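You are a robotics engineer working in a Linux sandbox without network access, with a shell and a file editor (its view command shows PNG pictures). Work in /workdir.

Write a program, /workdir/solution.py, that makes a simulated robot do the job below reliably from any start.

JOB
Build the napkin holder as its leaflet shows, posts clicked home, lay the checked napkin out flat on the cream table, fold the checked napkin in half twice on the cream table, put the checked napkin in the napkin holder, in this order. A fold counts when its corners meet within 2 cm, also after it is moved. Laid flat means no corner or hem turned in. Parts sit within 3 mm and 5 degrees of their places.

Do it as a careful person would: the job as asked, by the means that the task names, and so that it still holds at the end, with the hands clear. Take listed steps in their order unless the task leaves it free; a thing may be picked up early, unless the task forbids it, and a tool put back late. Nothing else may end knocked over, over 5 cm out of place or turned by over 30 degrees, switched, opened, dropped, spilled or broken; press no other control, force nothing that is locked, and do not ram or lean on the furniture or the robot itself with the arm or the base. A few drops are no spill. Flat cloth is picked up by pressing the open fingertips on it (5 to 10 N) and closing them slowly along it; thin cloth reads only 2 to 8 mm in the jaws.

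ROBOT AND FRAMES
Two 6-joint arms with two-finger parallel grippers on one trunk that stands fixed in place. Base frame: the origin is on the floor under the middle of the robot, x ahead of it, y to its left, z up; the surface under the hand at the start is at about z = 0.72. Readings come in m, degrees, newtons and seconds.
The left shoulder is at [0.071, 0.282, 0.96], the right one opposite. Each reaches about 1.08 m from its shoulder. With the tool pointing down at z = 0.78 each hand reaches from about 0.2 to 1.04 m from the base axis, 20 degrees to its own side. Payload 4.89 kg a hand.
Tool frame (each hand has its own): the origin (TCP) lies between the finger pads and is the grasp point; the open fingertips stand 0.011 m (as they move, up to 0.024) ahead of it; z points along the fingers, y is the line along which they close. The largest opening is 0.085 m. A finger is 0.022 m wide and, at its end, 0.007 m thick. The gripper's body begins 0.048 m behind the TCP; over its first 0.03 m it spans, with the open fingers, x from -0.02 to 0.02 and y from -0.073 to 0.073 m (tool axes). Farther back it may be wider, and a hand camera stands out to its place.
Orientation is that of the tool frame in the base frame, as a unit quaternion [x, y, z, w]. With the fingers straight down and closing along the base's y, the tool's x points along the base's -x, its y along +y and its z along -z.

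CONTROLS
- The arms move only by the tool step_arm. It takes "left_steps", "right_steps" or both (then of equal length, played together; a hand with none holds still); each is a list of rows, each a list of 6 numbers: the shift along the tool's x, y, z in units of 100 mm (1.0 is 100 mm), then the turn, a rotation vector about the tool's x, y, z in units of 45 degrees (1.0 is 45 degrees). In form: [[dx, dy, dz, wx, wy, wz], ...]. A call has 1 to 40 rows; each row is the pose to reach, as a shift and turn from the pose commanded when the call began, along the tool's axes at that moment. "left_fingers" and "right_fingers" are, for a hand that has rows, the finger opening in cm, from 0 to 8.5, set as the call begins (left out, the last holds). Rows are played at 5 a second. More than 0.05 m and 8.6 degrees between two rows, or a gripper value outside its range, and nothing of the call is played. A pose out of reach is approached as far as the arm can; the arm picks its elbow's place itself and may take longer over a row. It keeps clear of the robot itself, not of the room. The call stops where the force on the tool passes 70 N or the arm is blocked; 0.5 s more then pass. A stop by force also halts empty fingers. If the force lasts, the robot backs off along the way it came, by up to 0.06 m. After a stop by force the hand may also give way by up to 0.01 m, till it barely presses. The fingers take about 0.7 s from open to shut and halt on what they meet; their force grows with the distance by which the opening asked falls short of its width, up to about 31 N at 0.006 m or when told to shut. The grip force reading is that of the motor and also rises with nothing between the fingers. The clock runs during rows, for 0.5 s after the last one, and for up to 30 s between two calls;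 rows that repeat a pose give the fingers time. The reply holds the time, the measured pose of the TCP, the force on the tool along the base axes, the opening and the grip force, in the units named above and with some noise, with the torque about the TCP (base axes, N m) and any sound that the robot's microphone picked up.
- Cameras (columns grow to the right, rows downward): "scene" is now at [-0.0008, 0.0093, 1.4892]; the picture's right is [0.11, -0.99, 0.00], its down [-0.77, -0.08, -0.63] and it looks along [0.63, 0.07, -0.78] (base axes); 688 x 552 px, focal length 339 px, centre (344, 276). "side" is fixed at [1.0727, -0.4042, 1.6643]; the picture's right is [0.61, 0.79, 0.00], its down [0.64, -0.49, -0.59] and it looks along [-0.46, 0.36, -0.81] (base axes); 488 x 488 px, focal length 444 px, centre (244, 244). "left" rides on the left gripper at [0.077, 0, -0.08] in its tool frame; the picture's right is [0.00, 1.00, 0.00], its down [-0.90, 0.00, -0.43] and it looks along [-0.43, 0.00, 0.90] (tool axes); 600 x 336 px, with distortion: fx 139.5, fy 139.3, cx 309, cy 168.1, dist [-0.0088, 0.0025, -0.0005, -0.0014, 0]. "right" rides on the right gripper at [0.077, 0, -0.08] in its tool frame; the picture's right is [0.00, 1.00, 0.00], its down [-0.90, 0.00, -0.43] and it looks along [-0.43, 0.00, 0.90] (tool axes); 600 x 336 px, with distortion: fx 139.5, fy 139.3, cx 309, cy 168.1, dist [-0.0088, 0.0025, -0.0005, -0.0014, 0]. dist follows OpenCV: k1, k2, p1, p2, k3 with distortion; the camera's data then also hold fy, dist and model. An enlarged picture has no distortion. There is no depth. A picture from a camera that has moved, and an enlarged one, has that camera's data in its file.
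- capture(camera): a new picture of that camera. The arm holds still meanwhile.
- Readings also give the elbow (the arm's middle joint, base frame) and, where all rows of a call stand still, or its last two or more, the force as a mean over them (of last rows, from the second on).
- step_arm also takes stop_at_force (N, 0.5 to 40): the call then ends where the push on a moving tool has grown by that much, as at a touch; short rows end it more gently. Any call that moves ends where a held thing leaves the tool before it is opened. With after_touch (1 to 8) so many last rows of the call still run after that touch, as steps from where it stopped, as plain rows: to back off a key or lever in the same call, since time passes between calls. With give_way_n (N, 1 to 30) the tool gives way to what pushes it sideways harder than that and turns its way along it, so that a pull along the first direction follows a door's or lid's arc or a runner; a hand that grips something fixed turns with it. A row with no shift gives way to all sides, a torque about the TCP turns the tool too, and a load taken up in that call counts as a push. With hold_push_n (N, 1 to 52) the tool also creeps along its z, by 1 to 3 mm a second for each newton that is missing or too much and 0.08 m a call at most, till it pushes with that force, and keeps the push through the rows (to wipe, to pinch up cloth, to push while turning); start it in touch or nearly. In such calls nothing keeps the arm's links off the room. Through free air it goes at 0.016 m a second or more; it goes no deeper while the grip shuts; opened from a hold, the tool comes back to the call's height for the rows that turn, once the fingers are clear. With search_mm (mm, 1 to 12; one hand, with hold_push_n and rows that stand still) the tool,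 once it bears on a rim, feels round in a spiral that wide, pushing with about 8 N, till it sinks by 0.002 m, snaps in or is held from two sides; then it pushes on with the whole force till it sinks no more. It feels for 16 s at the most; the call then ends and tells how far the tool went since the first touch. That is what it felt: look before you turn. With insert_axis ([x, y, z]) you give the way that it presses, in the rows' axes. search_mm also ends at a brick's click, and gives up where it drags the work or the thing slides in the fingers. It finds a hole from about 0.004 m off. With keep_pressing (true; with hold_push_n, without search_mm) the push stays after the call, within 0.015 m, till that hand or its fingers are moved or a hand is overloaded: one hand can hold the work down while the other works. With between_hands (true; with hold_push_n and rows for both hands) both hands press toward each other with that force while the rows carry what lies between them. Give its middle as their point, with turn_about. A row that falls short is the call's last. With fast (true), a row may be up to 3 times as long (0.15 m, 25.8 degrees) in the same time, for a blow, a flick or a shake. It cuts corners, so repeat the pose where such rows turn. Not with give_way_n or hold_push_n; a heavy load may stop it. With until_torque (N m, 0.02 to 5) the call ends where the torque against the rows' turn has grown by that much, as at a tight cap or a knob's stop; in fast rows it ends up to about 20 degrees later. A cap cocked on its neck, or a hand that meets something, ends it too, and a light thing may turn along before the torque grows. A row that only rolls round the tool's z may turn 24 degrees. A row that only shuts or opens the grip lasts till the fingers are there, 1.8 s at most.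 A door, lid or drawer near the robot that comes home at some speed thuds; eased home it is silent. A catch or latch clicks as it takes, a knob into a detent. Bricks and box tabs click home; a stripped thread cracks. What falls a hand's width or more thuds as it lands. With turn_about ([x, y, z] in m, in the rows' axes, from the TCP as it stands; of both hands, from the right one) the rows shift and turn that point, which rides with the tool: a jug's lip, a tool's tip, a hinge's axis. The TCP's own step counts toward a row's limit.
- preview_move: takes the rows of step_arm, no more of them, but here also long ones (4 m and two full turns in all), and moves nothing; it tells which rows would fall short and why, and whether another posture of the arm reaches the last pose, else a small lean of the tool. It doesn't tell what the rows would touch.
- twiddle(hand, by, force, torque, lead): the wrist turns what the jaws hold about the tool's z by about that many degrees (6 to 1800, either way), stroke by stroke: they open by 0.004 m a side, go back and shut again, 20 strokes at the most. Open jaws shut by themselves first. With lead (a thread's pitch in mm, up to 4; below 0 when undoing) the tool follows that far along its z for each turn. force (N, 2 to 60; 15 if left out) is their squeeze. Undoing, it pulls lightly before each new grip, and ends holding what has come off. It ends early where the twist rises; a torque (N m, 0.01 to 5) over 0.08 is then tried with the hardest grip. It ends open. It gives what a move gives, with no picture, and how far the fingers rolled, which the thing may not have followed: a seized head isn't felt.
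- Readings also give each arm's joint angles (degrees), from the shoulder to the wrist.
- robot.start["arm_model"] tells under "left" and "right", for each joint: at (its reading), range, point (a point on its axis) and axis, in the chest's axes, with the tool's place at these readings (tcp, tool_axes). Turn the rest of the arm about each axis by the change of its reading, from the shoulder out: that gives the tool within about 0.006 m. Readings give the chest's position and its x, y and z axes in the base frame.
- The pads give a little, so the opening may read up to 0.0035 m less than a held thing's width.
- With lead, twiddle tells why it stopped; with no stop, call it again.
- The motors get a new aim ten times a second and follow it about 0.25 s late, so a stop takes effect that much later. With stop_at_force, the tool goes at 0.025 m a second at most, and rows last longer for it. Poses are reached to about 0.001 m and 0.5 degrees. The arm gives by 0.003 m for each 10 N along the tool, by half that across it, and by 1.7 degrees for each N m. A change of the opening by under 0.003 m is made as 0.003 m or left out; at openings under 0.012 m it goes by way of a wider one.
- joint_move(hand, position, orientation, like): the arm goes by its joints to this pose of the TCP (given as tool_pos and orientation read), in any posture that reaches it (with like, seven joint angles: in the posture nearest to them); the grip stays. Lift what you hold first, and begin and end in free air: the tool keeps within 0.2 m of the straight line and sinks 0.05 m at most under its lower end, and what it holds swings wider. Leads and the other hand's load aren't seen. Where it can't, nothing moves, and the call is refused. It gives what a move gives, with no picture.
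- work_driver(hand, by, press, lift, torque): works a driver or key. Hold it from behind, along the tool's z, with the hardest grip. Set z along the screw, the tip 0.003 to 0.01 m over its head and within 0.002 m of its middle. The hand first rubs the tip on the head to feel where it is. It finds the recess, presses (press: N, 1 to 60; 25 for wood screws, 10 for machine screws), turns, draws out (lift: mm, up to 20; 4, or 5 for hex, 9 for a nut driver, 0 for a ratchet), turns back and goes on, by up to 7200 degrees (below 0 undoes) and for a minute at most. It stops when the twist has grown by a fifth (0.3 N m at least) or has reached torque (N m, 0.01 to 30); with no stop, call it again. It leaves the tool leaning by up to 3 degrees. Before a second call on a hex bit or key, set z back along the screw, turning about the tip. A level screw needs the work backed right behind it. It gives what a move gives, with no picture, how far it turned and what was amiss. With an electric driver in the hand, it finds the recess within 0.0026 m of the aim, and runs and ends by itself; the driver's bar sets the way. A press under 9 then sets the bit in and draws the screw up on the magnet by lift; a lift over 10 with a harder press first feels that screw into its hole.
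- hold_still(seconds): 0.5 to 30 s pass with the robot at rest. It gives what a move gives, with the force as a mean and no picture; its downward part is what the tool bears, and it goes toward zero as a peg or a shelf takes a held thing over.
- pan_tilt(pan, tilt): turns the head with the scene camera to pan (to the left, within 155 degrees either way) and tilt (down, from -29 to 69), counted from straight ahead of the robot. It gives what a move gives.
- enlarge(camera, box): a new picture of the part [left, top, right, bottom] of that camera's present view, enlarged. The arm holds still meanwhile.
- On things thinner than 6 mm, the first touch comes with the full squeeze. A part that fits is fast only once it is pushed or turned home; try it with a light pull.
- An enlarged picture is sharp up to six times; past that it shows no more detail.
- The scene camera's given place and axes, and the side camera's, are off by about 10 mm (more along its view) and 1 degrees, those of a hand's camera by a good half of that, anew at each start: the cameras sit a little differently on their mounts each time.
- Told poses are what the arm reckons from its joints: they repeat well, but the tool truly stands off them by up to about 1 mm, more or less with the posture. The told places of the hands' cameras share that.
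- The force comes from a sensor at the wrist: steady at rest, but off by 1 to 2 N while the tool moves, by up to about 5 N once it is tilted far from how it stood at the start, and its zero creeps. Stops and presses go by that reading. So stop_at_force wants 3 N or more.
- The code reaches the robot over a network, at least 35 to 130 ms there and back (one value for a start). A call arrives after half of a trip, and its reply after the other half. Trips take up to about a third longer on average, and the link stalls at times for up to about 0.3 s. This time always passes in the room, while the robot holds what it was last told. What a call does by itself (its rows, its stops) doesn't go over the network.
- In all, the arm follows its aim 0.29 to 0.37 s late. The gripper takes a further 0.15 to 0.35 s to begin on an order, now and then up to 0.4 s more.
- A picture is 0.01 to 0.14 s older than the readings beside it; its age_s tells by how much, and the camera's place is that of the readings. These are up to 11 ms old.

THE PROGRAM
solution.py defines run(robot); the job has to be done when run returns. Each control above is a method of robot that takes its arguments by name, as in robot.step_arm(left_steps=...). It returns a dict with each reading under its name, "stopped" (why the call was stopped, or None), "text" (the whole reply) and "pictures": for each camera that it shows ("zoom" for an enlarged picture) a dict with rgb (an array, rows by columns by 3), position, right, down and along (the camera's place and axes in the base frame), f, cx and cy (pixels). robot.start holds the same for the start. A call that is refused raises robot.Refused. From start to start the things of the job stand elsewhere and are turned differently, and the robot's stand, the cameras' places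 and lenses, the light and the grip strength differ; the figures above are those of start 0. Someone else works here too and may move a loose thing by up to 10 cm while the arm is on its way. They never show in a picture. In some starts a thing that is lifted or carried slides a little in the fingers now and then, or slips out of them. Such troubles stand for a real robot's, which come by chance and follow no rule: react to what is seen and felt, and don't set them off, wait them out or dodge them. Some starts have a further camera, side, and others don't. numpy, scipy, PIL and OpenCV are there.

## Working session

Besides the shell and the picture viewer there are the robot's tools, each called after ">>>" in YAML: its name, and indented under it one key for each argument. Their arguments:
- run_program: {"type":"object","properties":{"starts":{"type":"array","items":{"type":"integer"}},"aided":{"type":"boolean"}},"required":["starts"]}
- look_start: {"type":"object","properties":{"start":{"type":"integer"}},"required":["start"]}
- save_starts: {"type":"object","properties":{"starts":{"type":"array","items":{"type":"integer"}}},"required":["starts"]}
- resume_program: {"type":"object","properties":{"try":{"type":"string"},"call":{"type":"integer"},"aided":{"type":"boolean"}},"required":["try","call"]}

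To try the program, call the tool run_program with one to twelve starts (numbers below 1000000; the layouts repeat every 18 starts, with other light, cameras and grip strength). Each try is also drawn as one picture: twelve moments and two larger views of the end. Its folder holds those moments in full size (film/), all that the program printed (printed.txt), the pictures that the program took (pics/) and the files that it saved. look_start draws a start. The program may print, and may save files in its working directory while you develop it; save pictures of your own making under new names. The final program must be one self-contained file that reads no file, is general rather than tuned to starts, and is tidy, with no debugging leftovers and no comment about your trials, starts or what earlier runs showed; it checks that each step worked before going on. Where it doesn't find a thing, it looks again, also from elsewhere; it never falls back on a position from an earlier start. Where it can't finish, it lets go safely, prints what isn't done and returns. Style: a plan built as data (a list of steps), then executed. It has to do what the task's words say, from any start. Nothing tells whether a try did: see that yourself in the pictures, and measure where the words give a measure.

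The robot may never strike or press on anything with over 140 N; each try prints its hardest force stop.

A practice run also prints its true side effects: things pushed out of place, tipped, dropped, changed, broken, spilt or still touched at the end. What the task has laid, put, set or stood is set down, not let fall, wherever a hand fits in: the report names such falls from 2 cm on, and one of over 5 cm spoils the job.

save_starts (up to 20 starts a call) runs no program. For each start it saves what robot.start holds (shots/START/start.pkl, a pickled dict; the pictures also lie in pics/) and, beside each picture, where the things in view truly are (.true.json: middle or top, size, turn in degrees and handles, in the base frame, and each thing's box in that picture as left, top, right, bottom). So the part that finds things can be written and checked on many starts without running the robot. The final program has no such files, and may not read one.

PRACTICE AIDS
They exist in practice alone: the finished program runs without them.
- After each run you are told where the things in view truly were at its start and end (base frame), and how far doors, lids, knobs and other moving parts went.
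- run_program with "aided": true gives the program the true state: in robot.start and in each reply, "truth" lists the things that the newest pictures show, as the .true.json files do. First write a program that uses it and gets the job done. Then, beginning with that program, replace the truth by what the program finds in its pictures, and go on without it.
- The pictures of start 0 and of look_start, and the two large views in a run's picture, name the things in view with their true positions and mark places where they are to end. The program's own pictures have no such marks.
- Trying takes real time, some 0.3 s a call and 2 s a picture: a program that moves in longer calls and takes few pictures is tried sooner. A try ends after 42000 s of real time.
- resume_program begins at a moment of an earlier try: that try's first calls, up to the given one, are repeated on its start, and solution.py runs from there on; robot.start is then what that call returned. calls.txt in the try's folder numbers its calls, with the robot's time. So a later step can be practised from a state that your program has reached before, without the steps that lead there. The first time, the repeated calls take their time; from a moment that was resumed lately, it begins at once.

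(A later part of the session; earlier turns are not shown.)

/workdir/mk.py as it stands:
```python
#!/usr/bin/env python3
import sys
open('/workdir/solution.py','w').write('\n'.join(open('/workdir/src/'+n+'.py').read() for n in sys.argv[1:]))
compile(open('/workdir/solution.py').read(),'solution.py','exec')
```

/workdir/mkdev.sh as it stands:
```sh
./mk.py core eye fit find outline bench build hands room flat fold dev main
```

```bash
cd /workdir && cat src/outline.py src/room.py
```

```text
# ---------------------------------------------------------------- the napkin's outline

SIDE, CHECK, BLUR = 0.331, 0.083, 0.0035
Tip = collections.namedtuple("Tip", "place out angle")


class Outline:
    """The napkin as it lies, seen from above: `mask` and `shade` are maps on the plan."""

    def __init__(self, plan, mask, shade):
        contours, _ = cv2.findContours(mask.astype(np.uint8), cv2.RETR_EXTERNAL, cv2.CHAIN_APPROX_NONE)
        rim = ndimage.gaussian_filter1d(plan.places(max(contours, key=len)[:, 0, ::-1]), 1.0, axis=0, mode="wrap")
        along = np.cumsum(np.linalg.norm(rim - np.roll(rim, 1, 0), axis=1))
        self.rim = np.column_stack([np.interp(np.arange(along[0], along[-1], 0.002), along, v) for v in rim.T])
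        self.plan, self.mask, self.shade = plan, mask, shade
        self.stripes = mask & (cv2.morphologyEx(shade, cv2.MORPH_TOPHAT, np.ones((7, 7))) > 0.25)
        self.middle = plan.places(np.argwhere(mask).mean(0))
        self.share = mask.sum() * plan.cell ** 2 / SIDE ** 2
        self.depths = (ndimage.distance_transform_edt(mask) - ndimage.distance_transform_edt(~mask)) * plan.cell

    def depth(self, points):
        """How far the points lie inside the outline."""
        return ndimage.map_coordinates(self.depths, self.plan.cells(np.atleast_2d(points)).T, order=1, mode="nearest")

    def edge(self, point, way):
        """Where the cloth ends on the way from the point."""
        ray = point + np.outer(np.arange(0, SIDE, 0.001), unit(way))
        return ray[np.argmax(self.depth(ray) < 0)] - unit(way) * BLUR

    def paleness(self, way):
        """How much paler than the cloth behind it the hem on that side is."""
        across = np.cross(UP, way)
        hem = np.array([self.edge(self.middle + across * np.ptp(self.rim @ across) * k, way) for k in np.linspace(-0.4, 0.4, 25)])
        outer, inner = (ndimage.map_coordinates(self.shade, self.plan.cells(hem - way * depth).T, order=1) for depth in (0.003, 0.02))
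        return np.median(outer) - np.median(inner)

    def tip(self, way):
        """The outline's farthest point that way, the way in which it points and its angle."""
        place, cloth = self.rim[np.argmax(self.rim @ way)], self.plan.places(np.argwhere(self.mask))
        near = cloth[np.linalg.norm(cloth - place, axis=1) < 0.06]
        out = unit(place - near.mean(0))
        return Tip(place - out * BLUR, out, len(near) * self.plan.cell ** 2 / (np.pi * 0.06 ** 2) * 360)

    def top_corner(self, tip):
        """The top layer's corner: that tip, unless two stripes that cross one check from it show it to lie farther in."""
        places = Plan(tip.place, 0.07, 0.002, tip.place[2]).grid().reshape(-1, 3)
        places = places[(np.linalg.norm(places - tip.place, axis=1) < 0.07) & (self.depth(places) > -0.018)]
        stripes, run, fits = ndimage.gaussian_filter(self.stripes.astype(float), 1.5), np.arange(0.012, 0.145, 0.004), []
        for angle, skew in itertools.product(range(-27, 28, 3), (-4, -2, 0, 2, 4)):
            a, b = (direction(heading(-tip.out) + angle + side * (45 + skew)) for side in (1, -1))
            lines = places[:, None, None] + np.array([CHECK * a + np.outer(run, b), CHECK * b + np.outer(run, a)])
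            found = ndimage.map_coordinates(stripes, np.moveaxis(self.plan.cells(lines), -1, 0), order=1).mean(2)
            scores = np.sqrt(found.prod(1)) - 2.5 * np.linalg.norm(places - tip.place, axis=1)
            fits.append((scores.max(), Tip(places[scores.argmax()] + unit(a + b) * BLUR, -unit(a + b), 90 + 2 * skew)))
        score, corner = max(fits, key=lambda fit: fit[0])
        return corner if score > 0.3 and norm(corner.place - tip.place) > 0.02 and self.depth(corner.place)[0] > 0.01 else tip

    def band(self, angle):
        """The middle of the napkin along that heading if its hems ran across it, and how well the stripes agree."""
        normal = direction(angle)
        rim = (self.rim - self.middle) @ normal
        stripes = (self.plan.places(np.argwhere(self.stripes)) - self.middle) @ normal
        spare = (SIDE - np.ptp(rim)) / 2
        middles = (rim.max() + rim.min()) / 2 + np.linspace(-1, 1, 41) * max(spare, 0)

        def near(values, line):
            return np.exp(-((values - middles[:, None] - line) / 0.005) ** 2).sum(1)

        scores = sum(near(stripes, k * CHECK) for k in (-1, 0, 1)) + sum(near(rim, k * SIDE / 2) for k in (-1, 1))
        return scores.max() * ramp(spare, -0.02, -0.003), angle, middles[scores.argmax()]

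    def corners(self):
        """Where the four corners would be, in turn, if nothing were turned in."""
        first = max(self.band(angle) for angle in np.arange(0, 180, 1.5))
        first = max(self.band(first[1] + angle) for angle in np.arange(-1, 1.1, 0.5))
        second = max(self.band(first[1] + 90 + angle) for angle in np.arange(-8, 8.1, 0.5))
        normals = np.array([direction(first[1]), direction(second[1]), UP])
        return np.array([self.middle + np.linalg.solve(normals, (first[2] + a * SIDE / 2, second[2] + b * SIDE / 2, 0))
                         for a, b in ((1, 1), (-1, 1), (-1, -1), (1, -1))])

    def gaps(self):
        """Points along the hems' proper places, corners first, as (distance from the cloth, point, way out)."""
        centre, found = self.corners.mean(0), []
        for share, (corner, following) in itertools.product(np.arange(8) / 8, zip(self.corners, np.roll(self.corners, -1, 0))):
            point = corner + share * (following - corner)
            out = unit((corner + following) / 2 - centre) if share else unit(corner - centre)
            nearest = self.rim[np.linalg.norm(self.rim - point, axis=1).argmin()]
            found.append((-self.depth(point)[0], point, unit(out * 0.008 + point - nearest)))
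        return found

    def bluntness(self):
        """How far each corner falls short of the place where the two hems beside it would meet."""
        steps, meetings = np.arange(0.055, 0.16, 0.01), []
        for k, corner in enumerate(self.corners):
            lines = [(UP, 0)]
            for along in (unit(self.corners[k - 1] - corner), unit(self.corners[k - 3] - corner)):
                out = np.cross(UP, along) * np.sign(np.cross(UP, along) @ (corner - self.middle))
                slope, offset = np.polyfit(steps, [(self.edge(corner + along * step - out * 0.06, out) - corner) @ out for step in steps], 1)
                lines.append((out - along * slope, offset))
            meetings.append(corner + np.linalg.solve(*zip(*lines)))
        return -self.depth(meetings)

    def tips(self):
        return [self.tip(unit(corner - self.corners.mean(0))) for corner in self.corners]

    def flat(self):
        """Does the whole square show, with no corner or hem turned in?"""
        if self.share < 0.945 or max(gap for gap, _, _ in self.gaps()) > 0.02:
            return False
        tips = [tip.place for tip in self.tips()]
        return self.bluntness().max() < 0.007 and min(norm(tips[k] - tips[k - 1]) for k in range(4)) > SIDE - 0.025

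    def box(self):
        """The middle of the smallest rectangle around the outline and its two sides as vectors, the longer first."""
        corners = self.plan.places(cv2.boxPoints(cv2.minAreaRect(self.plan.cells(self.rim).astype(np.float32))))
        return corners.mean(0), *sorted((corners[1] - corners[0], corners[2] - corners[1]), key=norm, reverse=True)

    def measures(self, length, width, over):
        """Is it a rectangle of that size, larger by `over` at most?"""
        _, long, short = self.box()
        return (all(-0.035 < excess < over for excess in (norm(long) - length, norm(short) - width))
                and self.share * SIDE ** 2 > 0.85 * norm(long) * norm(short))


def blueness(view, points):
    """How much bluer than the table the points look; NaN where they are out of the picture or behind the fingers."""
    red, _, blue = untinted(view)
    rays = (points - view.place) @ view.fingers[0][1][:3, :3]
    return np.where(-rays[..., 0] < 0.65 * rays[..., 2], view.sample(view.project(points), blue - red), np.nan)


def trace(view, middle, allowed):
    """The outline of the napkin about the middle and at its height, or None, and whether all of it shows. `allowed` tells
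    at which points it may lie."""
    plan = Plan(middle, 0.45, 0.002, middle[2] + 0.003)
    places = plan.grid()
    blue, red = blueness(view, places), np.nan_to_num(plan.draw(view, view.logs[..., 0]))
    shown, pale = np.isfinite(blue), red > np.percentile(view.logs[..., 0], 90) - 0.65
    # The stripes are hardly bluer than the plate, but far paler.
    blue = np.where(shown & allowed(places) & (pale | (blue > 0.42)), blue, 0)
    core = ndimage.binary_opening(blue > 0.42, iterations=2)
    labels, count = ndimage.label(ndimage.binary_dilation(core, iterations=5))
    if not count:
        return None, False
    near = labels == 1 + ndimage.sum(core, labels, range(1, count + 1)).argmax()
    mask = ndimage.binary_fill_holes(ndimage.binary_closing(near & (blue > 0.15), iterations=2))
    mask = ndimage.binary_opening(mask)
    if mask.sum() * plan.cell ** 2 < 0.004:
        return None, False
    return Outline(plan, mask, red), bool(ndimage.binary_erosion(shown, iterations=3)[mask].all())


# ---------------------------------------------------------------- a place for the napkin

def bare_cells(view, plan):
    """Where the view shows smooth table or the napkin."""
    maps = colour_maps(view)
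    grain = np.hypot(*np.gradient(cv2.GaussianBlur(view.logs[..., 1], (0, 0), 0.8)))
    napkin = ndimage.binary_opening(plan.draw(view, maps["napkin"]) > 0.5, iterations=2)
    glare = view.rgb.min(2) > 175
    smooth = plan.draw(view, np.maximum(maps["table"], glare) * ramp(grain, 0.05, 0.025)) > 0.5
    return ndimage.binary_opening(smooth | ndimage.binary_dilation(napkin, iterations=10), np.ones((13, 13)))


def survey(bench):
    """Find how far the things behind the holder reach; tells how far the holder can slide to the right."""
    holder = bench.holder[:3, 3]
    plan = Plan(holder, 0.9, 0.005)
    places = plan.grid()
    free = on_holder(bench, places, 0.035)
    for y in (-0.35, 0, 0.4):
        view = look_down(bench, at_height(holder + LEFT * y, TABLE), 0.5)
        free |= bare_cells(view, plan)
        dbg(view, 'map')
    taken = ~ndimage.binary_closing(free, iterations=3) & (inside(bench.table, places) > 0.04)
    taken = places[ndimage.binary_opening(taken, np.ones((5, 5)))] - holder
    behind = taken[(taken[:, 0] > 0.12) & (taken[:, 0] < 0.26) & (np.abs(taken[:, 1]) < 0.45)] + holder
    if len(behind):
        bench.back, bench.back_end = max(bench.back, behind[:, 0].min()), behind[:, 1].max() + 0.02
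    beside = taken[(np.abs(taken[:, 0]) < 0.1) & (taken[:, 1] < 0)]
    return min(0.45, -beside[:, 1].max(initial=-1) - SLAB.half[0] - 0.02)


def leeway(points, blocks):
    """How far the points on the table stay from the blocks."""
    return room_around(np.c_[points[:, :2], np.full(len(points), TABLE + 0.01), np.zeros(len(points))], blocks)


def clearance(bench, points, blocks):
    """How far the points on the table stay from its edge and from the blocks."""
    return min(inside(bench.table, points).min(), leeway(points, blocks))


def rim_of(middle, along, length, width):
    """Points round a rectangle whose length lies along that way."""
    spots = np.array([(a, b) for a in (-0.5, 0, 0.5) for b in (-0.5, 0, 0.5)])
    return middle + spots @ (along * length, np.cross(UP, along) * width)


def strain(bench, spot):
    """How awkward it is for the arms to work on a napkin that is spread out about the spot."""
    total = 0.0
    for hand, side in SIDES.items():
        near, far = (norm(at_height(spot + vec(x, side * SIDE / 2, 0) - bench.rig.arms[hand].root, 0))
                     for x in (-SIDE / 2, SIDE / 2))
        total += (max(0, far - 0.8) / 0.1) ** 2 + (max(0, 0.45 - near) / 0.07) ** 2
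    return total + (max(0, 0.57 - spot[0]) / 0.06) ** 2 + (max(0, abs(spot[1]) - 0.05) / 0.12) ** 2


def choose_spot(bench):
    """Choose a free spot for the napkin that both hands reach, and a berth for the holder to the right of it."""
    bench.heap = None
    check_holder(bench)
    run, holder, blocks = survey(bench), bench.holder[:3, 3], bench.fixtures()[1:]

    def cost(spot):
        shift = max(0, holder[1] - spot[1] + 0.43)
        spare = clearance(bench, rim_of(spot, AHEAD, SIDE, SIDE + 0.08), blocks)
        if spare < 0.01 or shift > run + 0.07:
            return np.inf
        return strain(bench, spot) + shift + 20 * max(0, shift - run) + 40 * max(0, 0.035 - spare)

    bench.spot = min(Plan(holder, 0.6, 0.015).grid().reshape(-1, 3), key=cost)
    if cost(bench.spot) == np.inf:
        raise Trouble("there is no room on the table for the napkin")
    shift = np.clip(holder[1] - bench.spot[1] + 0.43, 0, run)
    bench.berth = holder - LEFT * shift - AHEAD * min(0.03, shift / 4)
    note('room', bench.spot, 'run', run, 'shift', shift, 'back', bench.back, bench.back_end, 'holder', holder)


def clear_spot(bench):
    shift = at_height(np.minimum(bench.berth - bench.holder[:3, 3], 0), 0)
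    if shift[1] < -0.025:
        bench.seen = None
        pull_holder(bench, RIGHT_SLAT, shift)
```

```bash
cd /workdir && ./mkdev.sh && mkdir -p tmp/v076 && cp src/*.py tmp/v076/ && (U=1 N=12 timeout 400 python3 mock.py 3 2>&1 | tail -15)
```

```text
3 (0.69, 0.045) ok spot [0.64 0.05] holder [ 0.66 -0.38] t 847 cpu 104 17 [('spread_out', 'right', 'room', [0.64, -0.41, 0.76], -0.001)] 
      turn [('l', [0.682, 0.067], -74, 0), ('r', [0.529, 0.021], -74, 28)]
      plan turn 135 68 [0.605 0.045]
      plan sq 0.96 0.75  scrape bd push 6 spin -1 way 0 run 0.09 [0.645 0.045]
      blunt [-3. -3. -3. 17.] False 
      plan sq 0.49 0.15  scrape dd push 6 spin 88 way 0 run 0.09 [0.645 0.045]
      blunt [-3. -3. -2. -3.] True 
      fold [('l', [0.51, 0.04], 2, 0), ('r', [0.781, 0.05], 2, 0)]
      plan 0.64 spin -2 way 90 35
      plan sq 0.4 0.0  scrape dd push 6 spin 90 way 0 run 0.09 [0.645 0.045]
      blunt [-3. -3. -3. 17.] False 
      plan sq 0.49 0.15  scrape dd push 6 spin 88 way 0 run 0.09 [0.645 0.045]
      blunt [-3. -3. -2. -3.] True 
```

>>> run_program:
  starts: [132,133,134,135,136,137,138,139,140,141,142,143]
  aided: true

```text
start 132: the program ran to its end; ended at 1501 s after 730 calls; force stops 0; side effects: none; picture: runs/076_start132/film.png
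truly, at the start (base frame, m): oak slat middle [0.463, -0.109, 0.736], turned -85.0 degrees; oak slat middle [0.417, -0.185, 0.736], turned -86.0 degrees; oak slat middle [0.662, -0.269, 0.736], turned 4.0 degrees; oak slat middle [0.663, -0.315, 0.736], turned 0.0 degrees; grooved post middle [0.491, -0.285, 0.735], turned -89.0 degrees; grooved post middle [0.452, -0.356, 0.735], turned 29.0 degrees; grooved post middle [0.591, -0.437, 0.735], turned -60.0 degrees; grooved post middle [0.675, -0.445, 0.735], turned -15.0 degrees; checked napkin middle [0.677, 0.295, 0.739], its own corners [[0.61, 0.307, 0.721], [0.7, 0.212, 0.721], [0.733, 0.374, 0.738], [0.628, 0.419, 0.721]], 23% lying open; cream table top [0.735, -0.42, 0.72], turned -90.0 degrees; napkin holder top [0.64, -0.105, 0.732], turned -90.0 degrees; napkin holder leaflet middle [0.904, -0.429, 0.853], turned -84.0 degrees; napkin holder middle [0.64, -0.105, 0.73], turned -90.0 degrees
truly, at the end (base frame, m): oak slat middle [0.605, -0.267, 0.76], turned 2.0 degrees; oak slat middle [0.61, -0.488, 0.76], turned 1.0 degrees; oak slat middle [0.498, -0.38, 0.76], turned -89.0 degrees; oak slat middle [0.717, -0.374, 0.76], turned 92.0 degrees; grooved post middle [0.501, -0.491, 0.756], turned 2.0 degrees; grooved post middle [0.495, -0.271, 0.756], turned -179.0 degrees; grooved post middle [0.721, -0.485, 0.756], turned -178.0 degrees; grooved post middle [0.715, -0.265, 0.756], turned -179.0 degrees; checked napkin middle [0.632, -0.005, 0.733], its own corners [[0.688, 0.099, 0.721], [0.65, 0.147, 0.721], [0.642, -0.045, 0.721], [0.64, -0.118, 0.724]], 32% lying open; cream table top [0.735, -0.42, 0.72], turned -90.0 degrees; napkin holder top [0.608, -0.378, 0.732], turned -88.0 degrees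; napkin holder middle [0.608, -0.378, 0.73], turned -88.0 degrees; napkin holder leaflet middle [0.904, -0.429, 0.853], turned -84.0 degrees
slide the far slat in: the part is no longer where it was
put the napkin in the holder: once more
TIME UP

start 133: the program ran to its end; ended at 1662 s after 846 calls; force stops 0; side effects: none; picture: runs/076_start133/film.png
truly, at the start (base frame, m): oak slat middle [0.28, -0.111, 0.736], turned -94.0 degrees; oak slat middle [0.234, -0.118, 0.736], turned 96.0 degrees; oak slat middle [0.431, -0.274, 0.736], turned -1.0 degrees; oak slat middle [0.463, -0.315, 0.736], turned 0.0 degrees; grooved post middle [0.349, -0.465, 0.735], turned 113.0 degrees; grooved post middle [0.281, -0.339, 0.735], turned -110.0 degrees; grooved post middle [0.453, -0.394, 0.735], turned -45.0 degrees; grooved post middle [0.252, -0.271, 0.735], turned 173.0 degrees; checked napkin middle [0.447, 0.315, 0.741], its own corners [[0.399, 0.328, 0.722], [0.473, 0.229, 0.721], [0.461, 0.373, 0.746], [0.404, 0.431, 0.722]], 21% lying open; cream table top [0.535, -0.42, 0.72], turned -90.0 degrees; napkin holder top [0.44, -0.105, 0.732], turned -90.0 degrees; napkin holder leaflet middle [0.684, -0.355, 0.853], turned -91.0 degrees; napkin holder middle [0.44, -0.105, 0.73], turned -90.0 degrees
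truly, at the end (base frame, m): oak slat middle [0.41, -0.225, 0.76], turned 180.0 degrees; oak slat middle [0.408, -0.446, 0.76], turned 180.0 degrees; oak slat middle [0.3, -0.335, 0.76], turned -90.0 degrees; oak slat middle [0.519, -0.336, 0.76], turned 90.0 degrees; grooved post middle [0.519, -0.446, 0.756], turned 90.0 degrees; grooved post middle [0.3, -0.225, 0.756], turned 0.0 degrees; grooved post middle [0.52, -0.226, 0.756], turned 180.0 degrees; grooved post middle [0.299, -0.445, 0.756], turned 90.0 degrees; checked napkin middle [0.537, 0.125, 0.723], its own corners [[0.397, -0.047, 0.731], [0.7, 0.019, 0.73], [0.675, 0.306, 0.726], [0.382, 0.226, 0.721]], 89% lying open; cream table top [0.535, -0.42, 0.72], turned -90.0 degrees; napkin holder top [0.409, -0.336, 0.732], turned -90.0 degrees; napkin holder middle [0.409, -0.336, 0.73], turned -90.0 degrees; napkin holder leaflet middle [0.683, -0.359, 0.853], turned -91.0 degrees; shutter rail middle [0.475, 0.71, 0.816], turned -90.0 degrees
truly, parts that move: left front window handle turns from 0 (shut) to 90 (open) degrees: 0 at the start, 0 to 0 on the way, 0 at the end
click the far right post home: the part is no longer where it was
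put the napkin in the holder: once more
TIME UP

start 134: the program ran to its end; ended at 1532 s after 776 calls; force stops 0; side effects: none; picture: runs/076_start134/film.png
truly, at the start (base frame, m): oak slat middle [0.535, -0.064, 0.736], turned -90.0 degrees; oak slat middle [0.493, -0.062, 0.736], turned -86.0 degrees; oak slat middle [0.672, -0.224, 0.736], turned 3.0 degrees; oak slat middle [0.727, -0.264, 0.736], turned -1.0 degrees; grooved post middle [0.52, -0.358, 0.735], turned 124.0 degrees; grooved post middle [0.81, -0.308, 0.735], turned -119.0 degrees; grooved post middle [0.513, -0.221, 0.735], turned 125.0 degrees; grooved post middle [0.595, -0.311, 0.735], turned 78.0 degrees; checked napkin middle [0.7, 0.368, 0.74], its own corners [[0.651, 0.406, 0.721], [0.686, 0.28, 0.721], [0.783, 0.413, 0.75], [0.718, 0.492, 0.721]], 21% lying open; cream table top [0.785, -0.37, 0.72], turned -90.0 degrees; napkin holder top [0.69, -0.055, 0.732], turned -90.0 degrees; napkin holder leaflet middle [0.981, -0.334, 0.853], turned -98.0 degrees; napkin holder middle [0.69, -0.055, 0.73], turned -90.0 degrees
truly, at the end (base frame, m): oak slat middle [0.658, -0.265, 0.76], turned 0.0 degrees; oak slat middle [0.658, -0.486, 0.76], turned 0.0 degrees; oak slat middle [0.549, -0.375, 0.76], turned -90.0 degrees; oak slat middle [0.768, -0.374, 0.76], turned 90.0 degrees; grooved post middle [0.548, -0.485, 0.756], turned 178.0 degrees; grooved post middle [0.548, -0.265, 0.756], turned -179.0 degrees; grooved post middle [0.768, -0.485, 0.756], turned -180.0 degrees; grooved post middle [0.768, -0.265, 0.756], turned -180.0 degrees; checked napkin middle [0.661, 0.06, 0.722], its own corners [[0.829, 0.225, 0.726], [0.815, -0.107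, 0.721], [0.491, -0.101, 0.721], [0.552, 0.189, 0.721]], 95% lying open; cream table top [0.785, -0.37, 0.72], turned -90.0 degrees; napkin holder top [0.658, -0.375, 0.732], turned -90.0 degrees; napkin holder leaflet middle [0.981, -0.334, 0.853], turned -98.0 degrees; napkin holder middle [0.658, -0.375, 0.73], turned -90.0 degrees
slide the far slat in: the part has slipped in or out of the fingers
put the napkin in the holder: once more
TIME UP

start 135: the program ran to its end; ended at 1911 s after 921 calls; force stops 0; side effects: none; picture: runs/076_start135/film.png
truly, at the start (base frame, m): oak slat middle [0.331, 0.16, 0.736], turned 90.0 degrees; oak slat middle [0.282, 0.166, 0.736], turned -102.0 degrees; oak slat middle [0.518, -0.016, 0.736], turned 4.0 degrees; oak slat middle [0.513, -0.129, 0.736], turned 29.0 degrees; grooved post middle [0.407, -0.273, 0.735], turned 31.0 degrees; grooved post middle [0.356, -0.192, 0.735], turned -154.0 degrees; grooved post middle [0.325, -0.008, 0.735], turned -26.0 degrees; grooved post middle [0.323, -0.083, 0.735], turned 136.0 degrees; checked napkin middle [0.484, 0.549, 0.739], its own corners [[0.437, 0.563, 0.731], [0.495, 0.455, 0.724], [0.521, 0.632, 0.739], [0.471, 0.677, 0.721]], 17% lying open; cream table top [0.585, -0.17, 0.72], turned -90.0 degrees; napkin holder top [0.49, 0.145, 0.732], turned -90.0 degrees; napkin holder leaflet middle [0.784, -0.056, 0.853], turned -81.0 degrees; napkin holder middle [0.49, 0.145, 0.73], turned -90.0 degrees
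truly, at the end (base frame, m): oak slat middle [0.463, -0.19, 0.76], turned -2.0 degrees; oak slat middle [0.457, -0.411, 0.76], turned 178.0 degrees; oak slat middle [0.351, -0.297, 0.76], turned -92.0 degrees; oak slat middle [0.57, -0.303, 0.76], turned 88.0 degrees; grooved post middle [0.573, -0.194, 0.756], turned 178.0 degrees; grooved post middle [0.347, -0.408, 0.756], turned 178.0 degrees; grooved post middle [0.354, -0.188, 0.756], turned -91.0 degrees; grooved post middle [0.567, -0.414, 0.756], turned 88.0 degrees; checked napkin middle [0.437, -0.273, 0.744], its own corners [[0.379, -0.394, 0.742], [0.38, -0.385, 0.733], [0.331, -0.162, 0.78], [0.4, -0.264, 0.759]], 32% lying open; cream table top [0.585, -0.17, 0.72], turned -90.0 degrees; napkin holder top [0.46, -0.301, 0.732], turned -92.0 degrees; napkin holder middle [0.46, -0.301, 0.73], turned -92.0 degrees; child t-shirt middle [0.507, -0.6, 0.742], its own corners (two of the hem, then the upper outer ends) [[0.457, -0.623, 0.723], [0.511, -0.594, 0.722], [0.539, -0.662, 0.721], [0.463, -0.485, 0.722]], the middle of its top edge [0.552, -0.565, 0.722], 22% lying open; brass hinge middle [0.372, 0.96, 0.769], turned -90.0 degrees; shutter rail middle [0.525, 0.96, 0.816], turned -90.0 degrees; locking peg middle [0.428, 0.96, 0.751], turned -90.0 degrees
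truly, parts that move: left front window handle turns from 0 (shut) to 90 (open) degrees: 0 at the start, 0 to 0 on the way, 0 at the end
slide the left slat in: the right hand did not get there: None
put the napkin in the holder: the napkin does not lie neatly in the holder
TIME UP

start 136: the program ran to its end; ended at 1624 s after 781 calls; force stops 0; side effects: none; picture: runs/076_start136/film.png
truly, at the start (base frame, m): oak slat middle [0.68, -0.293, 0.736], turned -88.0 degrees; oak slat middle [0.626, -0.261, 0.736], turned -96.0 degrees; oak slat middle [0.819, -0.468, 0.736], turned -6.0 degrees; oak slat middle [0.829, -0.65, 0.736], turned -43.0 degrees; grooved post middle [0.691, -0.556, 0.735], turned -12.0 degrees; grooved post middle [0.809, -0.534, 0.735], turned -86.0 degrees; grooved post middle [0.64, -0.457, 0.735], turned 176.0 degrees; grooved post middle [0.655, -0.703, 0.735], turned 157.0 degrees; checked napkin middle [0.83, 0.104, 0.741], its own corners [[0.788, 0.104, 0.735], [0.884, 0.021, 0.722], [0.775, 0.104, 0.765], [0.743, 0.212, 0.721]], 16% lying open; cream table top [0.935, -0.62, 0.72], turned -90.0 degrees; napkin holder top [0.84, -0.305, 0.732], turned -90.0 degrees
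truly, at the end (base frame, m): oak slat middle [0.709, -0.137, 0.76], turned 0.0 degrees; oak slat middle [0.707, -0.358, 0.76], turned 0.0 degrees; oak slat middle [0.598, -0.247, 0.76], turned -90.0 degrees; oak slat middle [0.818, -0.249, 0.76], turned -91.0 degrees; grooved post middle [0.598, -0.357, 0.756], turned -90.0 degrees; grooved post middle [0.818, -0.359, 0.756], turned 180.0 degrees; grooved post middle [0.819, -0.139, 0.756], turned 180.0 degrees; grooved post middle [0.599, -0.137, 0.756], turned 90.0 degrees; checked napkin middle [0.704, -0.238, 0.735], its own corners [[0.62, -0.157, 0.737], [0.622, -0.161, 0.734], [0.636, -0.155, 0.734], [0.626, -0.155, 0.737]], 26% lying open; cream table top [0.935, -0.62, 0.72], turned -90.0 degrees; napkin holder top [0.708, -0.248, 0.732], turned -90.0 degrees
slide the far slat in: the part has slipped in or out of the fingers
put the napkin in the holder: once more
Done.

start 137: the program ran to its end; ended at 1591 s after 756 calls; force stops 0; side effects: none; picture: runs/076_start137/film.png
truly, at the start (base frame, m): oak slat middle [0.658, -0.175, 0.736], turned -89.0 degrees; oak slat middle [0.62, -0.31, 0.736], turned -91.0 degrees; oak slat middle [0.843, -0.386, 0.736], turned 10.0 degrees; oak slat middle [0.838, -0.555, 0.736], turned -152.0 degrees; grooved post middle [0.665, -0.618, 0.735], turned -56.0 degrees; grooved post middle [0.702, -0.53, 0.735], turned 2.0 degrees; grooved post middle [0.791, -0.447, 0.744], turned -85.0 degrees; grooved post middle [0.692, -0.428, 0.735], turned 23.0 degrees; checked napkin middle [0.856, 0.144, 0.743], its own corners [[0.797, 0.176, 0.723], [0.845, 0.055, 0.723], [0.957, 0.051, 0.721], [0.863, 0.279, 0.721]], 25% lying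 open; cream table top [0.935, -0.52, 0.72], turned -90.0 degrees; napkin holder top [0.84, -0.205, 0.732], turned -90.0 degrees
truly, at the end (base frame, m): oak slat middle [0.709, -0.297, 0.76], turned -1.0 degrees; oak slat middle [0.705, -0.517, 0.76], turned -1.0 degrees; oak slat middle [0.597, -0.405, 0.76], turned -91.0 degrees; oak slat middle [0.817, -0.409, 0.76], turned 89.0 degrees; grooved post middle [0.815, -0.519, 0.756], turned 177.0 degrees; grooved post middle [0.599, -0.295, 0.756], turned 179.0 degrees; grooved post middle [0.819, -0.299, 0.756], turned 179.0 degrees; grooved post middle [0.595, -0.515, 0.756], turned -91.0 degrees; checked napkin middle [0.752, -0.032, 0.73], its own corners [[0.804, -0.204, 0.727], [0.782, -0.061, 0.722], [0.841, 0.033, 0.728], [0.749, 0.068, 0.723]], 35% lying open; cream table top [0.935, -0.52, 0.72], turned -90.0 degrees; napkin holder top [0.707, -0.407, 0.732], turned -91.0 degrees; napkin holder middle [0.707, -0.407, 0.73], turned -91.0 degrees; napkin holder leaflet middle [1.098, -0.38, 0.853], turned -87.0 degrees
put the napkin in the holder: the napkin does not lie neatly in the holder
TIME UP

start 138: the program ran to its end; ended at 1856 s after 887 calls; force stops 0; side effects: none; picture: runs/076_start138/film.png
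truly, at the start (base frame, m): oak slat middle [0.612, 0.096, 0.736], turned -91.0 degrees; oak slat middle [0.576, 0.049, 0.736], turned -91.0 degrees; oak slat middle [0.854, -0.122, 0.736], turned -178.0 degrees; oak slat middle [0.864, -0.258, 0.736], turned 160.0 degrees; grooved post middle [0.593, -0.279, 0.735], turned 143.0 degrees; grooved post middle [0.72, -0.332, 0.735], turned -21.0 degrees; grooved post middle [0.604, -0.161, 0.735], turned -122.0 degrees; grooved post middle [0.696, -0.247, 0.735], turned 72.0 degrees; checked napkin middle [0.781, 0.406, 0.74], its own corners [[0.71, 0.413, 0.721], [0.793, 0.307, 0.722], [0.918, 0.425, 0.721], [0.73, 0.524, 0.721]], 25% lying open; cream table top [0.885, -0.27, 0.72], turned -90.0 degrees; napkin holder top [0.79, 0.045, 0.732], turned -90.0 degrees; napkin holder middle [0.79, 0.045, 0.73], turned -90.0 degrees
truly, at the end (base frame, m): oak slat middle [0.658, -0.279, 0.76], turned 178.0 degrees; oak slat middle [0.763, -0.394, 0.76], turned 88.0 degrees; oak slat middle [0.648, -0.5, 0.76], turned 178.0 degrees; oak slat middle [0.543, -0.385, 0.76], turned 88.0 degrees; grooved post middle [0.767, -0.284, 0.756], turned 177.0 degrees; grooved post middle [0.547, -0.275, 0.756], turned 177.0 degrees; grooved post middle [0.759, -0.504, 0.756], turned -93.0 degrees; grooved post middle [0.539, -0.495, 0.756], turned -92.0 degrees; checked napkin middle [0.742, 0.037, 0.722], its own corners [[0.88, -0.112, 0.721], [0.599, -0.103, 0.721], [0.583, 0.203, 0.721], [0.909, 0.198, 0.721]], 95% lying open; cream table top [0.885, -0.27, 0.72], turned -90.0 degrees; napkin holder top [0.653, -0.389, 0.732], turned -92.0 degrees; napkin holder leaflet middle [1.109, -0.195, 0.853], turned -87.0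 degrees; napkin holder middle [0.653, -0.389, 0.73], turned -92.0 degrees
slide the right slat in: the part has slipped in or out of the fingers
slide the far slat in: the part is no longer where it was
put the napkin in the holder: once more
TIME UP

start 139: the program ran to its end; ended at 1490 s after 637 calls; force stops 0; side effects: none; picture: runs/076_start139/film.png
truly, at the start (base frame, m): oak slat middle [0.737, 0.072, 0.736], turned -90.0 degrees; oak slat middle [0.691, 0.088, 0.736], turned -86.0 degrees; oak slat middle [0.927, -0.212, 0.736], turned -176.0 degrees; oak slat middle [0.916, -0.137, 0.736], turned 167.0 degrees; grooved post middle [0.754, -0.136, 0.744], turned -85.0 degrees; grooved post middle [0.742, -0.278, 0.735], turned -118.0 degrees; grooved post middle [0.748, -0.334, 0.735], turned 35.0 degrees; grooved post middle [0.674, -0.138, 0.735], turned 145.0 degrees; checked napkin middle [0.894, 0.387, 0.741], its own corners [[0.839, 0.386, 0.723], [0.945, 0.301, 0.722], [0.872, 0.421, 0.758], [0.827, 0.497, 0.721]], 17% lying open; cream table top [0.985, -0.27, 0.72], turned -90.0 degrees; napkin holder top [0.89, 0.045, 0.732], turned -90.0 degrees; napkin holder middle [0.89, 0.045, 0.73], turned -90.0 degrees
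truly, at the end (base frame, m): oak slat middle [0.761, -0.285, 0.76], turned -2.0 degrees; oak slat middle [0.754, -0.506, 0.76], turned -2.0 degrees; oak slat middle [0.867, -0.399, 0.76], turned -92.0 degrees; oak slat middle [0.648, -0.391, 0.76], turned -92.0 degrees; grooved post middle [0.872, -0.289, 0.756], turned -92.0 degrees; grooved post middle [0.644, -0.502, 0.756], turned -91.0 degrees; grooved post middle [0.652, -0.282, 0.756], turned 177.0 degrees; grooved post middle [0.864, -0.509, 0.756], turned 178.0 degrees; checked napkin middle [0.896, 0.022, 0.726], its own corners [[0.913, -0.145, 0.726], [0.802, 0.037, 0.745], [0.92, 0.254, 0.721], [0.785, 0.003, 0.721]], 35% lying open; cream table top [0.985, -0.27, 0.72], turned -90.0 degrees; napkin holder top [0.758, -0.396, 0.732], turned -92.0 degrees; napkin holder middle [0.758, -0.396, 0.73], turned -92.0 degrees; napkin holder leaflet middle [1.192, -0.222, 0.853], turned -95.0 degrees
TIME UP

start 140: the program ran to its end; ended at 1536 s after 784 calls; force stops 0; side effects: none; picture: runs/076_start140/film.png
truly, at the start (base frame, m): oak slat middle [0.44, -0.432, 0.736], turned -89.0 degrees; oak slat middle [0.397, -0.439, 0.736], turned -95.0 degrees; oak slat middle [0.568, -0.67, 0.736], turned -180.0 degrees; oak slat middle [0.652, -0.801, 0.736], turned -26.0 degrees; grooved post middle [0.496, -0.865, 0.735], turned -134.0 degrees; grooved post middle [0.383, -0.745, 0.735], turned 87.0 degrees; grooved post middle [0.414, -0.668, 0.735], turned -66.0 degrees; grooved post middle [0.49, -0.771, 0.735], turned 56.0 degrees; checked napkin middle [0.57, -0.096, 0.745], its own corners [[0.505, -0.086, 0.723], [0.595, -0.186, 0.726], [0.684, -0.106, 0.721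], [0.544, 0.03, 0.722]], 24% lying open; cream table top [0.685, -0.77, 0.72], turned -90.0 degrees; napkin holder top [0.59, -0.455, 0.732], turned -90.0 degrees
truly, at the end (base frame, m): oak slat middle [0.588, -0.347, 0.76], turned 0.0 degrees; oak slat middle [0.589, -0.569, 0.76], turned 0.0 degrees; oak slat middle [0.698, -0.458, 0.76], turned 90.0 degrees; oak slat middle [0.479, -0.459, 0.76], turned -90.0 degrees; grooved post middle [0.698, -0.348, 0.756], turned 90.0 degrees; grooved post middle [0.478, -0.568, 0.756], turned 90.0 degrees; grooved post middle [0.478, -0.348, 0.756], turned 0.0 degrees; grooved post middle [0.698, -0.568, 0.756], turned -179.0 degrees; checked napkin middle [0.559, -0.493, 0.75], its own corners [[0.504, -0.381, 0.733], [0.504, -0.382, 0.734], [0.449, -0.533, 0.754], [0.496, -0.522, 0.733]], 28% lying open; cream table top [0.685, -0.77, 0.72], turned -90.0 degrees; napkin holder top [0.588, -0.458, 0.732], turned -90.0 degrees; napkin holder middle [0.588, -0.458, 0.73], turned -90.0 degrees; napkin holder leaflet middle [0.897, -0.614, 0.853], turned -95.0 degrees; louvre middle [0.495, 1.008, 0.809], turned -90.0 degrees; louvre middle [0.495, 1.06, 0.809], turned -90.0 degrees
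truly, parts that move: left front window handle turns from 0 (shut) to 90 (open) degrees: 0 at the start, 0 to 0 on the way, 0 at the end
put the napkin in the holder: the napkin does not lie neatly in the holder
put the napkin in the holder: the napkin does not lie neatly in the holder
TIME UP

start 141: the program ran to its end; ended at 1678 s after 851 calls; force stops 0; side effects: none; picture: runs/076_start141/film.png
truly, at the start (base frame, m): oak slat middle [0.669, -0.042, 0.736], turned -91.0 degrees; oak slat middle [0.631, -0.018, 0.736], turned -94.0 degrees; oak slat middle [0.879, -0.385, 0.736], turned 56.0 degrees; oak slat middle [0.866, -0.268, 0.736], turned 3.0 degrees; grooved post middle [0.654, -0.182, 0.735], turned 52.0 degrees; grooved post middle [0.678, -0.247, 0.735], turned -67.0 degrees; grooved post middle [0.742, -0.337, 0.735], turned 57.0 degrees; grooved post middle [0.891, -0.218, 0.735], turned -108.0 degrees; checked napkin middle [0.839, 0.286, 0.74], its own corners [[0.771, 0.317, 0.721], [0.813, 0.192, 0.723], [0.917, 0.322, 0.749], [0.857, 0.408, 0.721]], 25% lying open; cream table top [0.935, -0.37, 0.72], turned -90.0 degrees; napkin holder top [0.84, -0.055, 0.732], turned -90.0 degrees
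truly, at the end (base frame, m): oak slat middle [0.704, -0.179, 0.76], turned -180.0 degrees; oak slat middle [0.704, -0.4, 0.76], turned 0.0 degrees; oak slat middle [0.594, -0.289, 0.76], turned 90.0 degrees; oak slat middle [0.814, -0.289, 0.76], turned 90.0 degrees; grooved post middle [0.814, -0.399, 0.756], turned -179.0 degrees; grooved post middle [0.814, -0.179, 0.756], turned -179.0 degrees; grooved post middle [0.594, -0.4, 0.756], turned 179.0 degrees; grooved post middle [0.594, -0.18, 0.756], turned -179.0 degrees; checked napkin middle [0.705, -0.298, 0.735], its own corners [[0.632, -0.381, 0.733], [0.626, -0.379, 0.737], [0.632, -0.372, 0.749], [0.63, -0.376, 0.733]], 26% lying open; cream table top [0.935, -0.37, 0.72], turned -90.0 degrees; napkin holder top [0.704, -0.29, 0.732], turned -90.0 degrees
slide the left slat in: the part has slipped in or out of the fingers
put the napkin in the holder: once more
Done.

start 142: the program ran to its end; ended at 1589 s after 803 calls; force stops 0; side effects: none; picture: runs/076_start142/film.png
truly, at the start (base frame, m): oak slat middle [0.374, 0.002, 0.736], turned -88.0 degrees; oak slat middle [0.326, -0.004, 0.736], turned -81.0 degrees; oak slat middle [0.554, -0.183, 0.736], turned 1.0 degrees; oak slat middle [0.588, -0.219, 0.736], turned -2.0 degrees; grooved post middle [0.526, -0.322, 0.735], turned 172.0 degrees; grooved post middle [0.519, -0.401, 0.735], turned -72.0 degrees; grooved post middle [0.34, -0.163, 0.735], turned -143.0 degrees; grooved post middle [0.412, -0.275, 0.735], turned -113.0 degrees; checked napkin middle [0.569, 0.338, 0.741], its own corners [[0.517, 0.345, 0.734], [0.577, 0.25, 0.722], [0.649, 0.351, 0.721], [0.518, 0.461, 0.721]], 20% lying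 open; cream table top [0.635, -0.32, 0.72], turned -90.0 degrees; napkin holder top [0.54, -0.005, 0.732], turned -90.0 degrees; napkin holder middle [0.54, -0.005, 0.73], turned -90.0 degrees; napkin holder leaflet middle [0.821, -0.305, 0.853], turned -93.0 degrees
truly, at the end (base frame, m): oak slat middle [0.514, -0.141, 0.76], turned 179.0 degrees; oak slat middle [0.512, -0.361, 0.76], turned -1.0 degrees; oak slat middle [0.404, -0.249, 0.76], turned -91.0 degrees; oak slat middle [0.623, -0.251, 0.76], turned 90.0 degrees; grooved post middle [0.624, -0.142, 0.756], turned 180.0 degrees; grooved post middle [0.622, -0.362, 0.756], turned 90.0 degrees; grooved post middle [0.404, -0.14, 0.756], turned 0.0 degrees; grooved post middle [0.402, -0.36, 0.756], turned 1.0 degrees; checked napkin middle [0.516, -0.257, 0.735], its own corners [[0.438, -0.334, 0.733], [0.435, -0.332, 0.738], [0.436, -0.329, 0.746], [0.431, -0.322, 0.743]], 26% lying open; cream table top [0.635, -0.32, 0.72], turned -90.0 degrees; napkin holder top [0.513, -0.251, 0.732], turned -90.0 degrees; brass hinge middle [0.422, 0.81, 0.769], turned -90.0 degrees; brass hinge middle [0.422, 0.89, 0.769], turned -90.0 degrees; locking peg middle [0.478, 0.81, 0.751], turned -90.0 degrees; shutter rail middle [0.575, 0.81, 0.816], turned -90.0 degrees; fittings block middle [0.45, 0.85, 0.74], turned -90.0 degrees
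truly, parts that move: left front window handle turns from 0 (shut) to 90 (open) degrees: 0 at the start, 0 to 0 on the way, 0 at the end
put the napkin in the holder: once more
Done.

start 143: the program ran to its end; ended at 1506 s after 725 calls; force stops 0; side effects: none; picture: runs/076_start143/film.png
truly, at the start (base frame, m): oak slat middle [0.572, 0.032, 0.736], turned -93.0 degrees; oak slat middle [0.522, 0.031, 0.736], turned -88.0 degrees; oak slat middle [0.754, -0.173, 0.736], turned 4.0 degrees; oak slat middle [0.737, -0.322, 0.736], turned 163.0 degrees; grooved post middle [0.778, -0.244, 0.735], turned 4.0 degrees; grooved post middle [0.54, -0.166, 0.735], turned 39.0 degrees; grooved post middle [0.649, -0.24, 0.744], turned -77.0 degrees; grooved post middle [0.541, -0.312, 0.735], turned -130.0 degrees; checked napkin middle [0.707, 0.383, 0.74], its own corners [[0.657, 0.366, 0.732], [0.755, 0.291, 0.722], [0.669, 0.362, 0.759], [0.631, 0.48, 0.721]], 17% lying open; cream table top [0.835, -0.32, 0.72], turned -90.0 degrees; napkin holder top [0.74, -0.005, 0.732], turned -90.0 degrees; napkin holder leaflet middle [0.999, -0.226, 0.853], turned -87.0 degrees; napkin holder middle [0.74, -0.005, 0.73], turned -90.0 degrees
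truly, at the end (base frame, m): oak slat middle [0.632, -0.126, 0.76], turned 1.0 degrees; oak slat middle [0.636, -0.347, 0.76], turned 1.0 degrees; oak slat middle [0.524, -0.238, 0.76], turned -89.0 degrees; oak slat middle [0.744, -0.234, 0.76], turned -89.0 degrees; grooved post middle [0.747, -0.344, 0.756], turned -179.0 degrees; grooved post middle [0.523, -0.129, 0.756], turned -88.0 degrees; grooved post middle [0.743, -0.124, 0.756], turned -179.0 degrees; grooved post middle [0.527, -0.349, 0.756], turned 91.0 degrees; checked napkin middle [0.624, -0.253, 0.74], its own corners [[0.524, -0.231, 0.742], [0.546, -0.173, 0.74], [0.56, -0.156, 0.733], [0.522, -0.243, 0.744]], 27% lying open; cream table top [0.835, -0.32, 0.72], turned -90.0 degrees; napkin holder top [0.635, -0.237, 0.732], turned -89.0 degrees; brass hinge middle [0.622, 0.81, 0.769], turned -90.0 degrees
Done.
```

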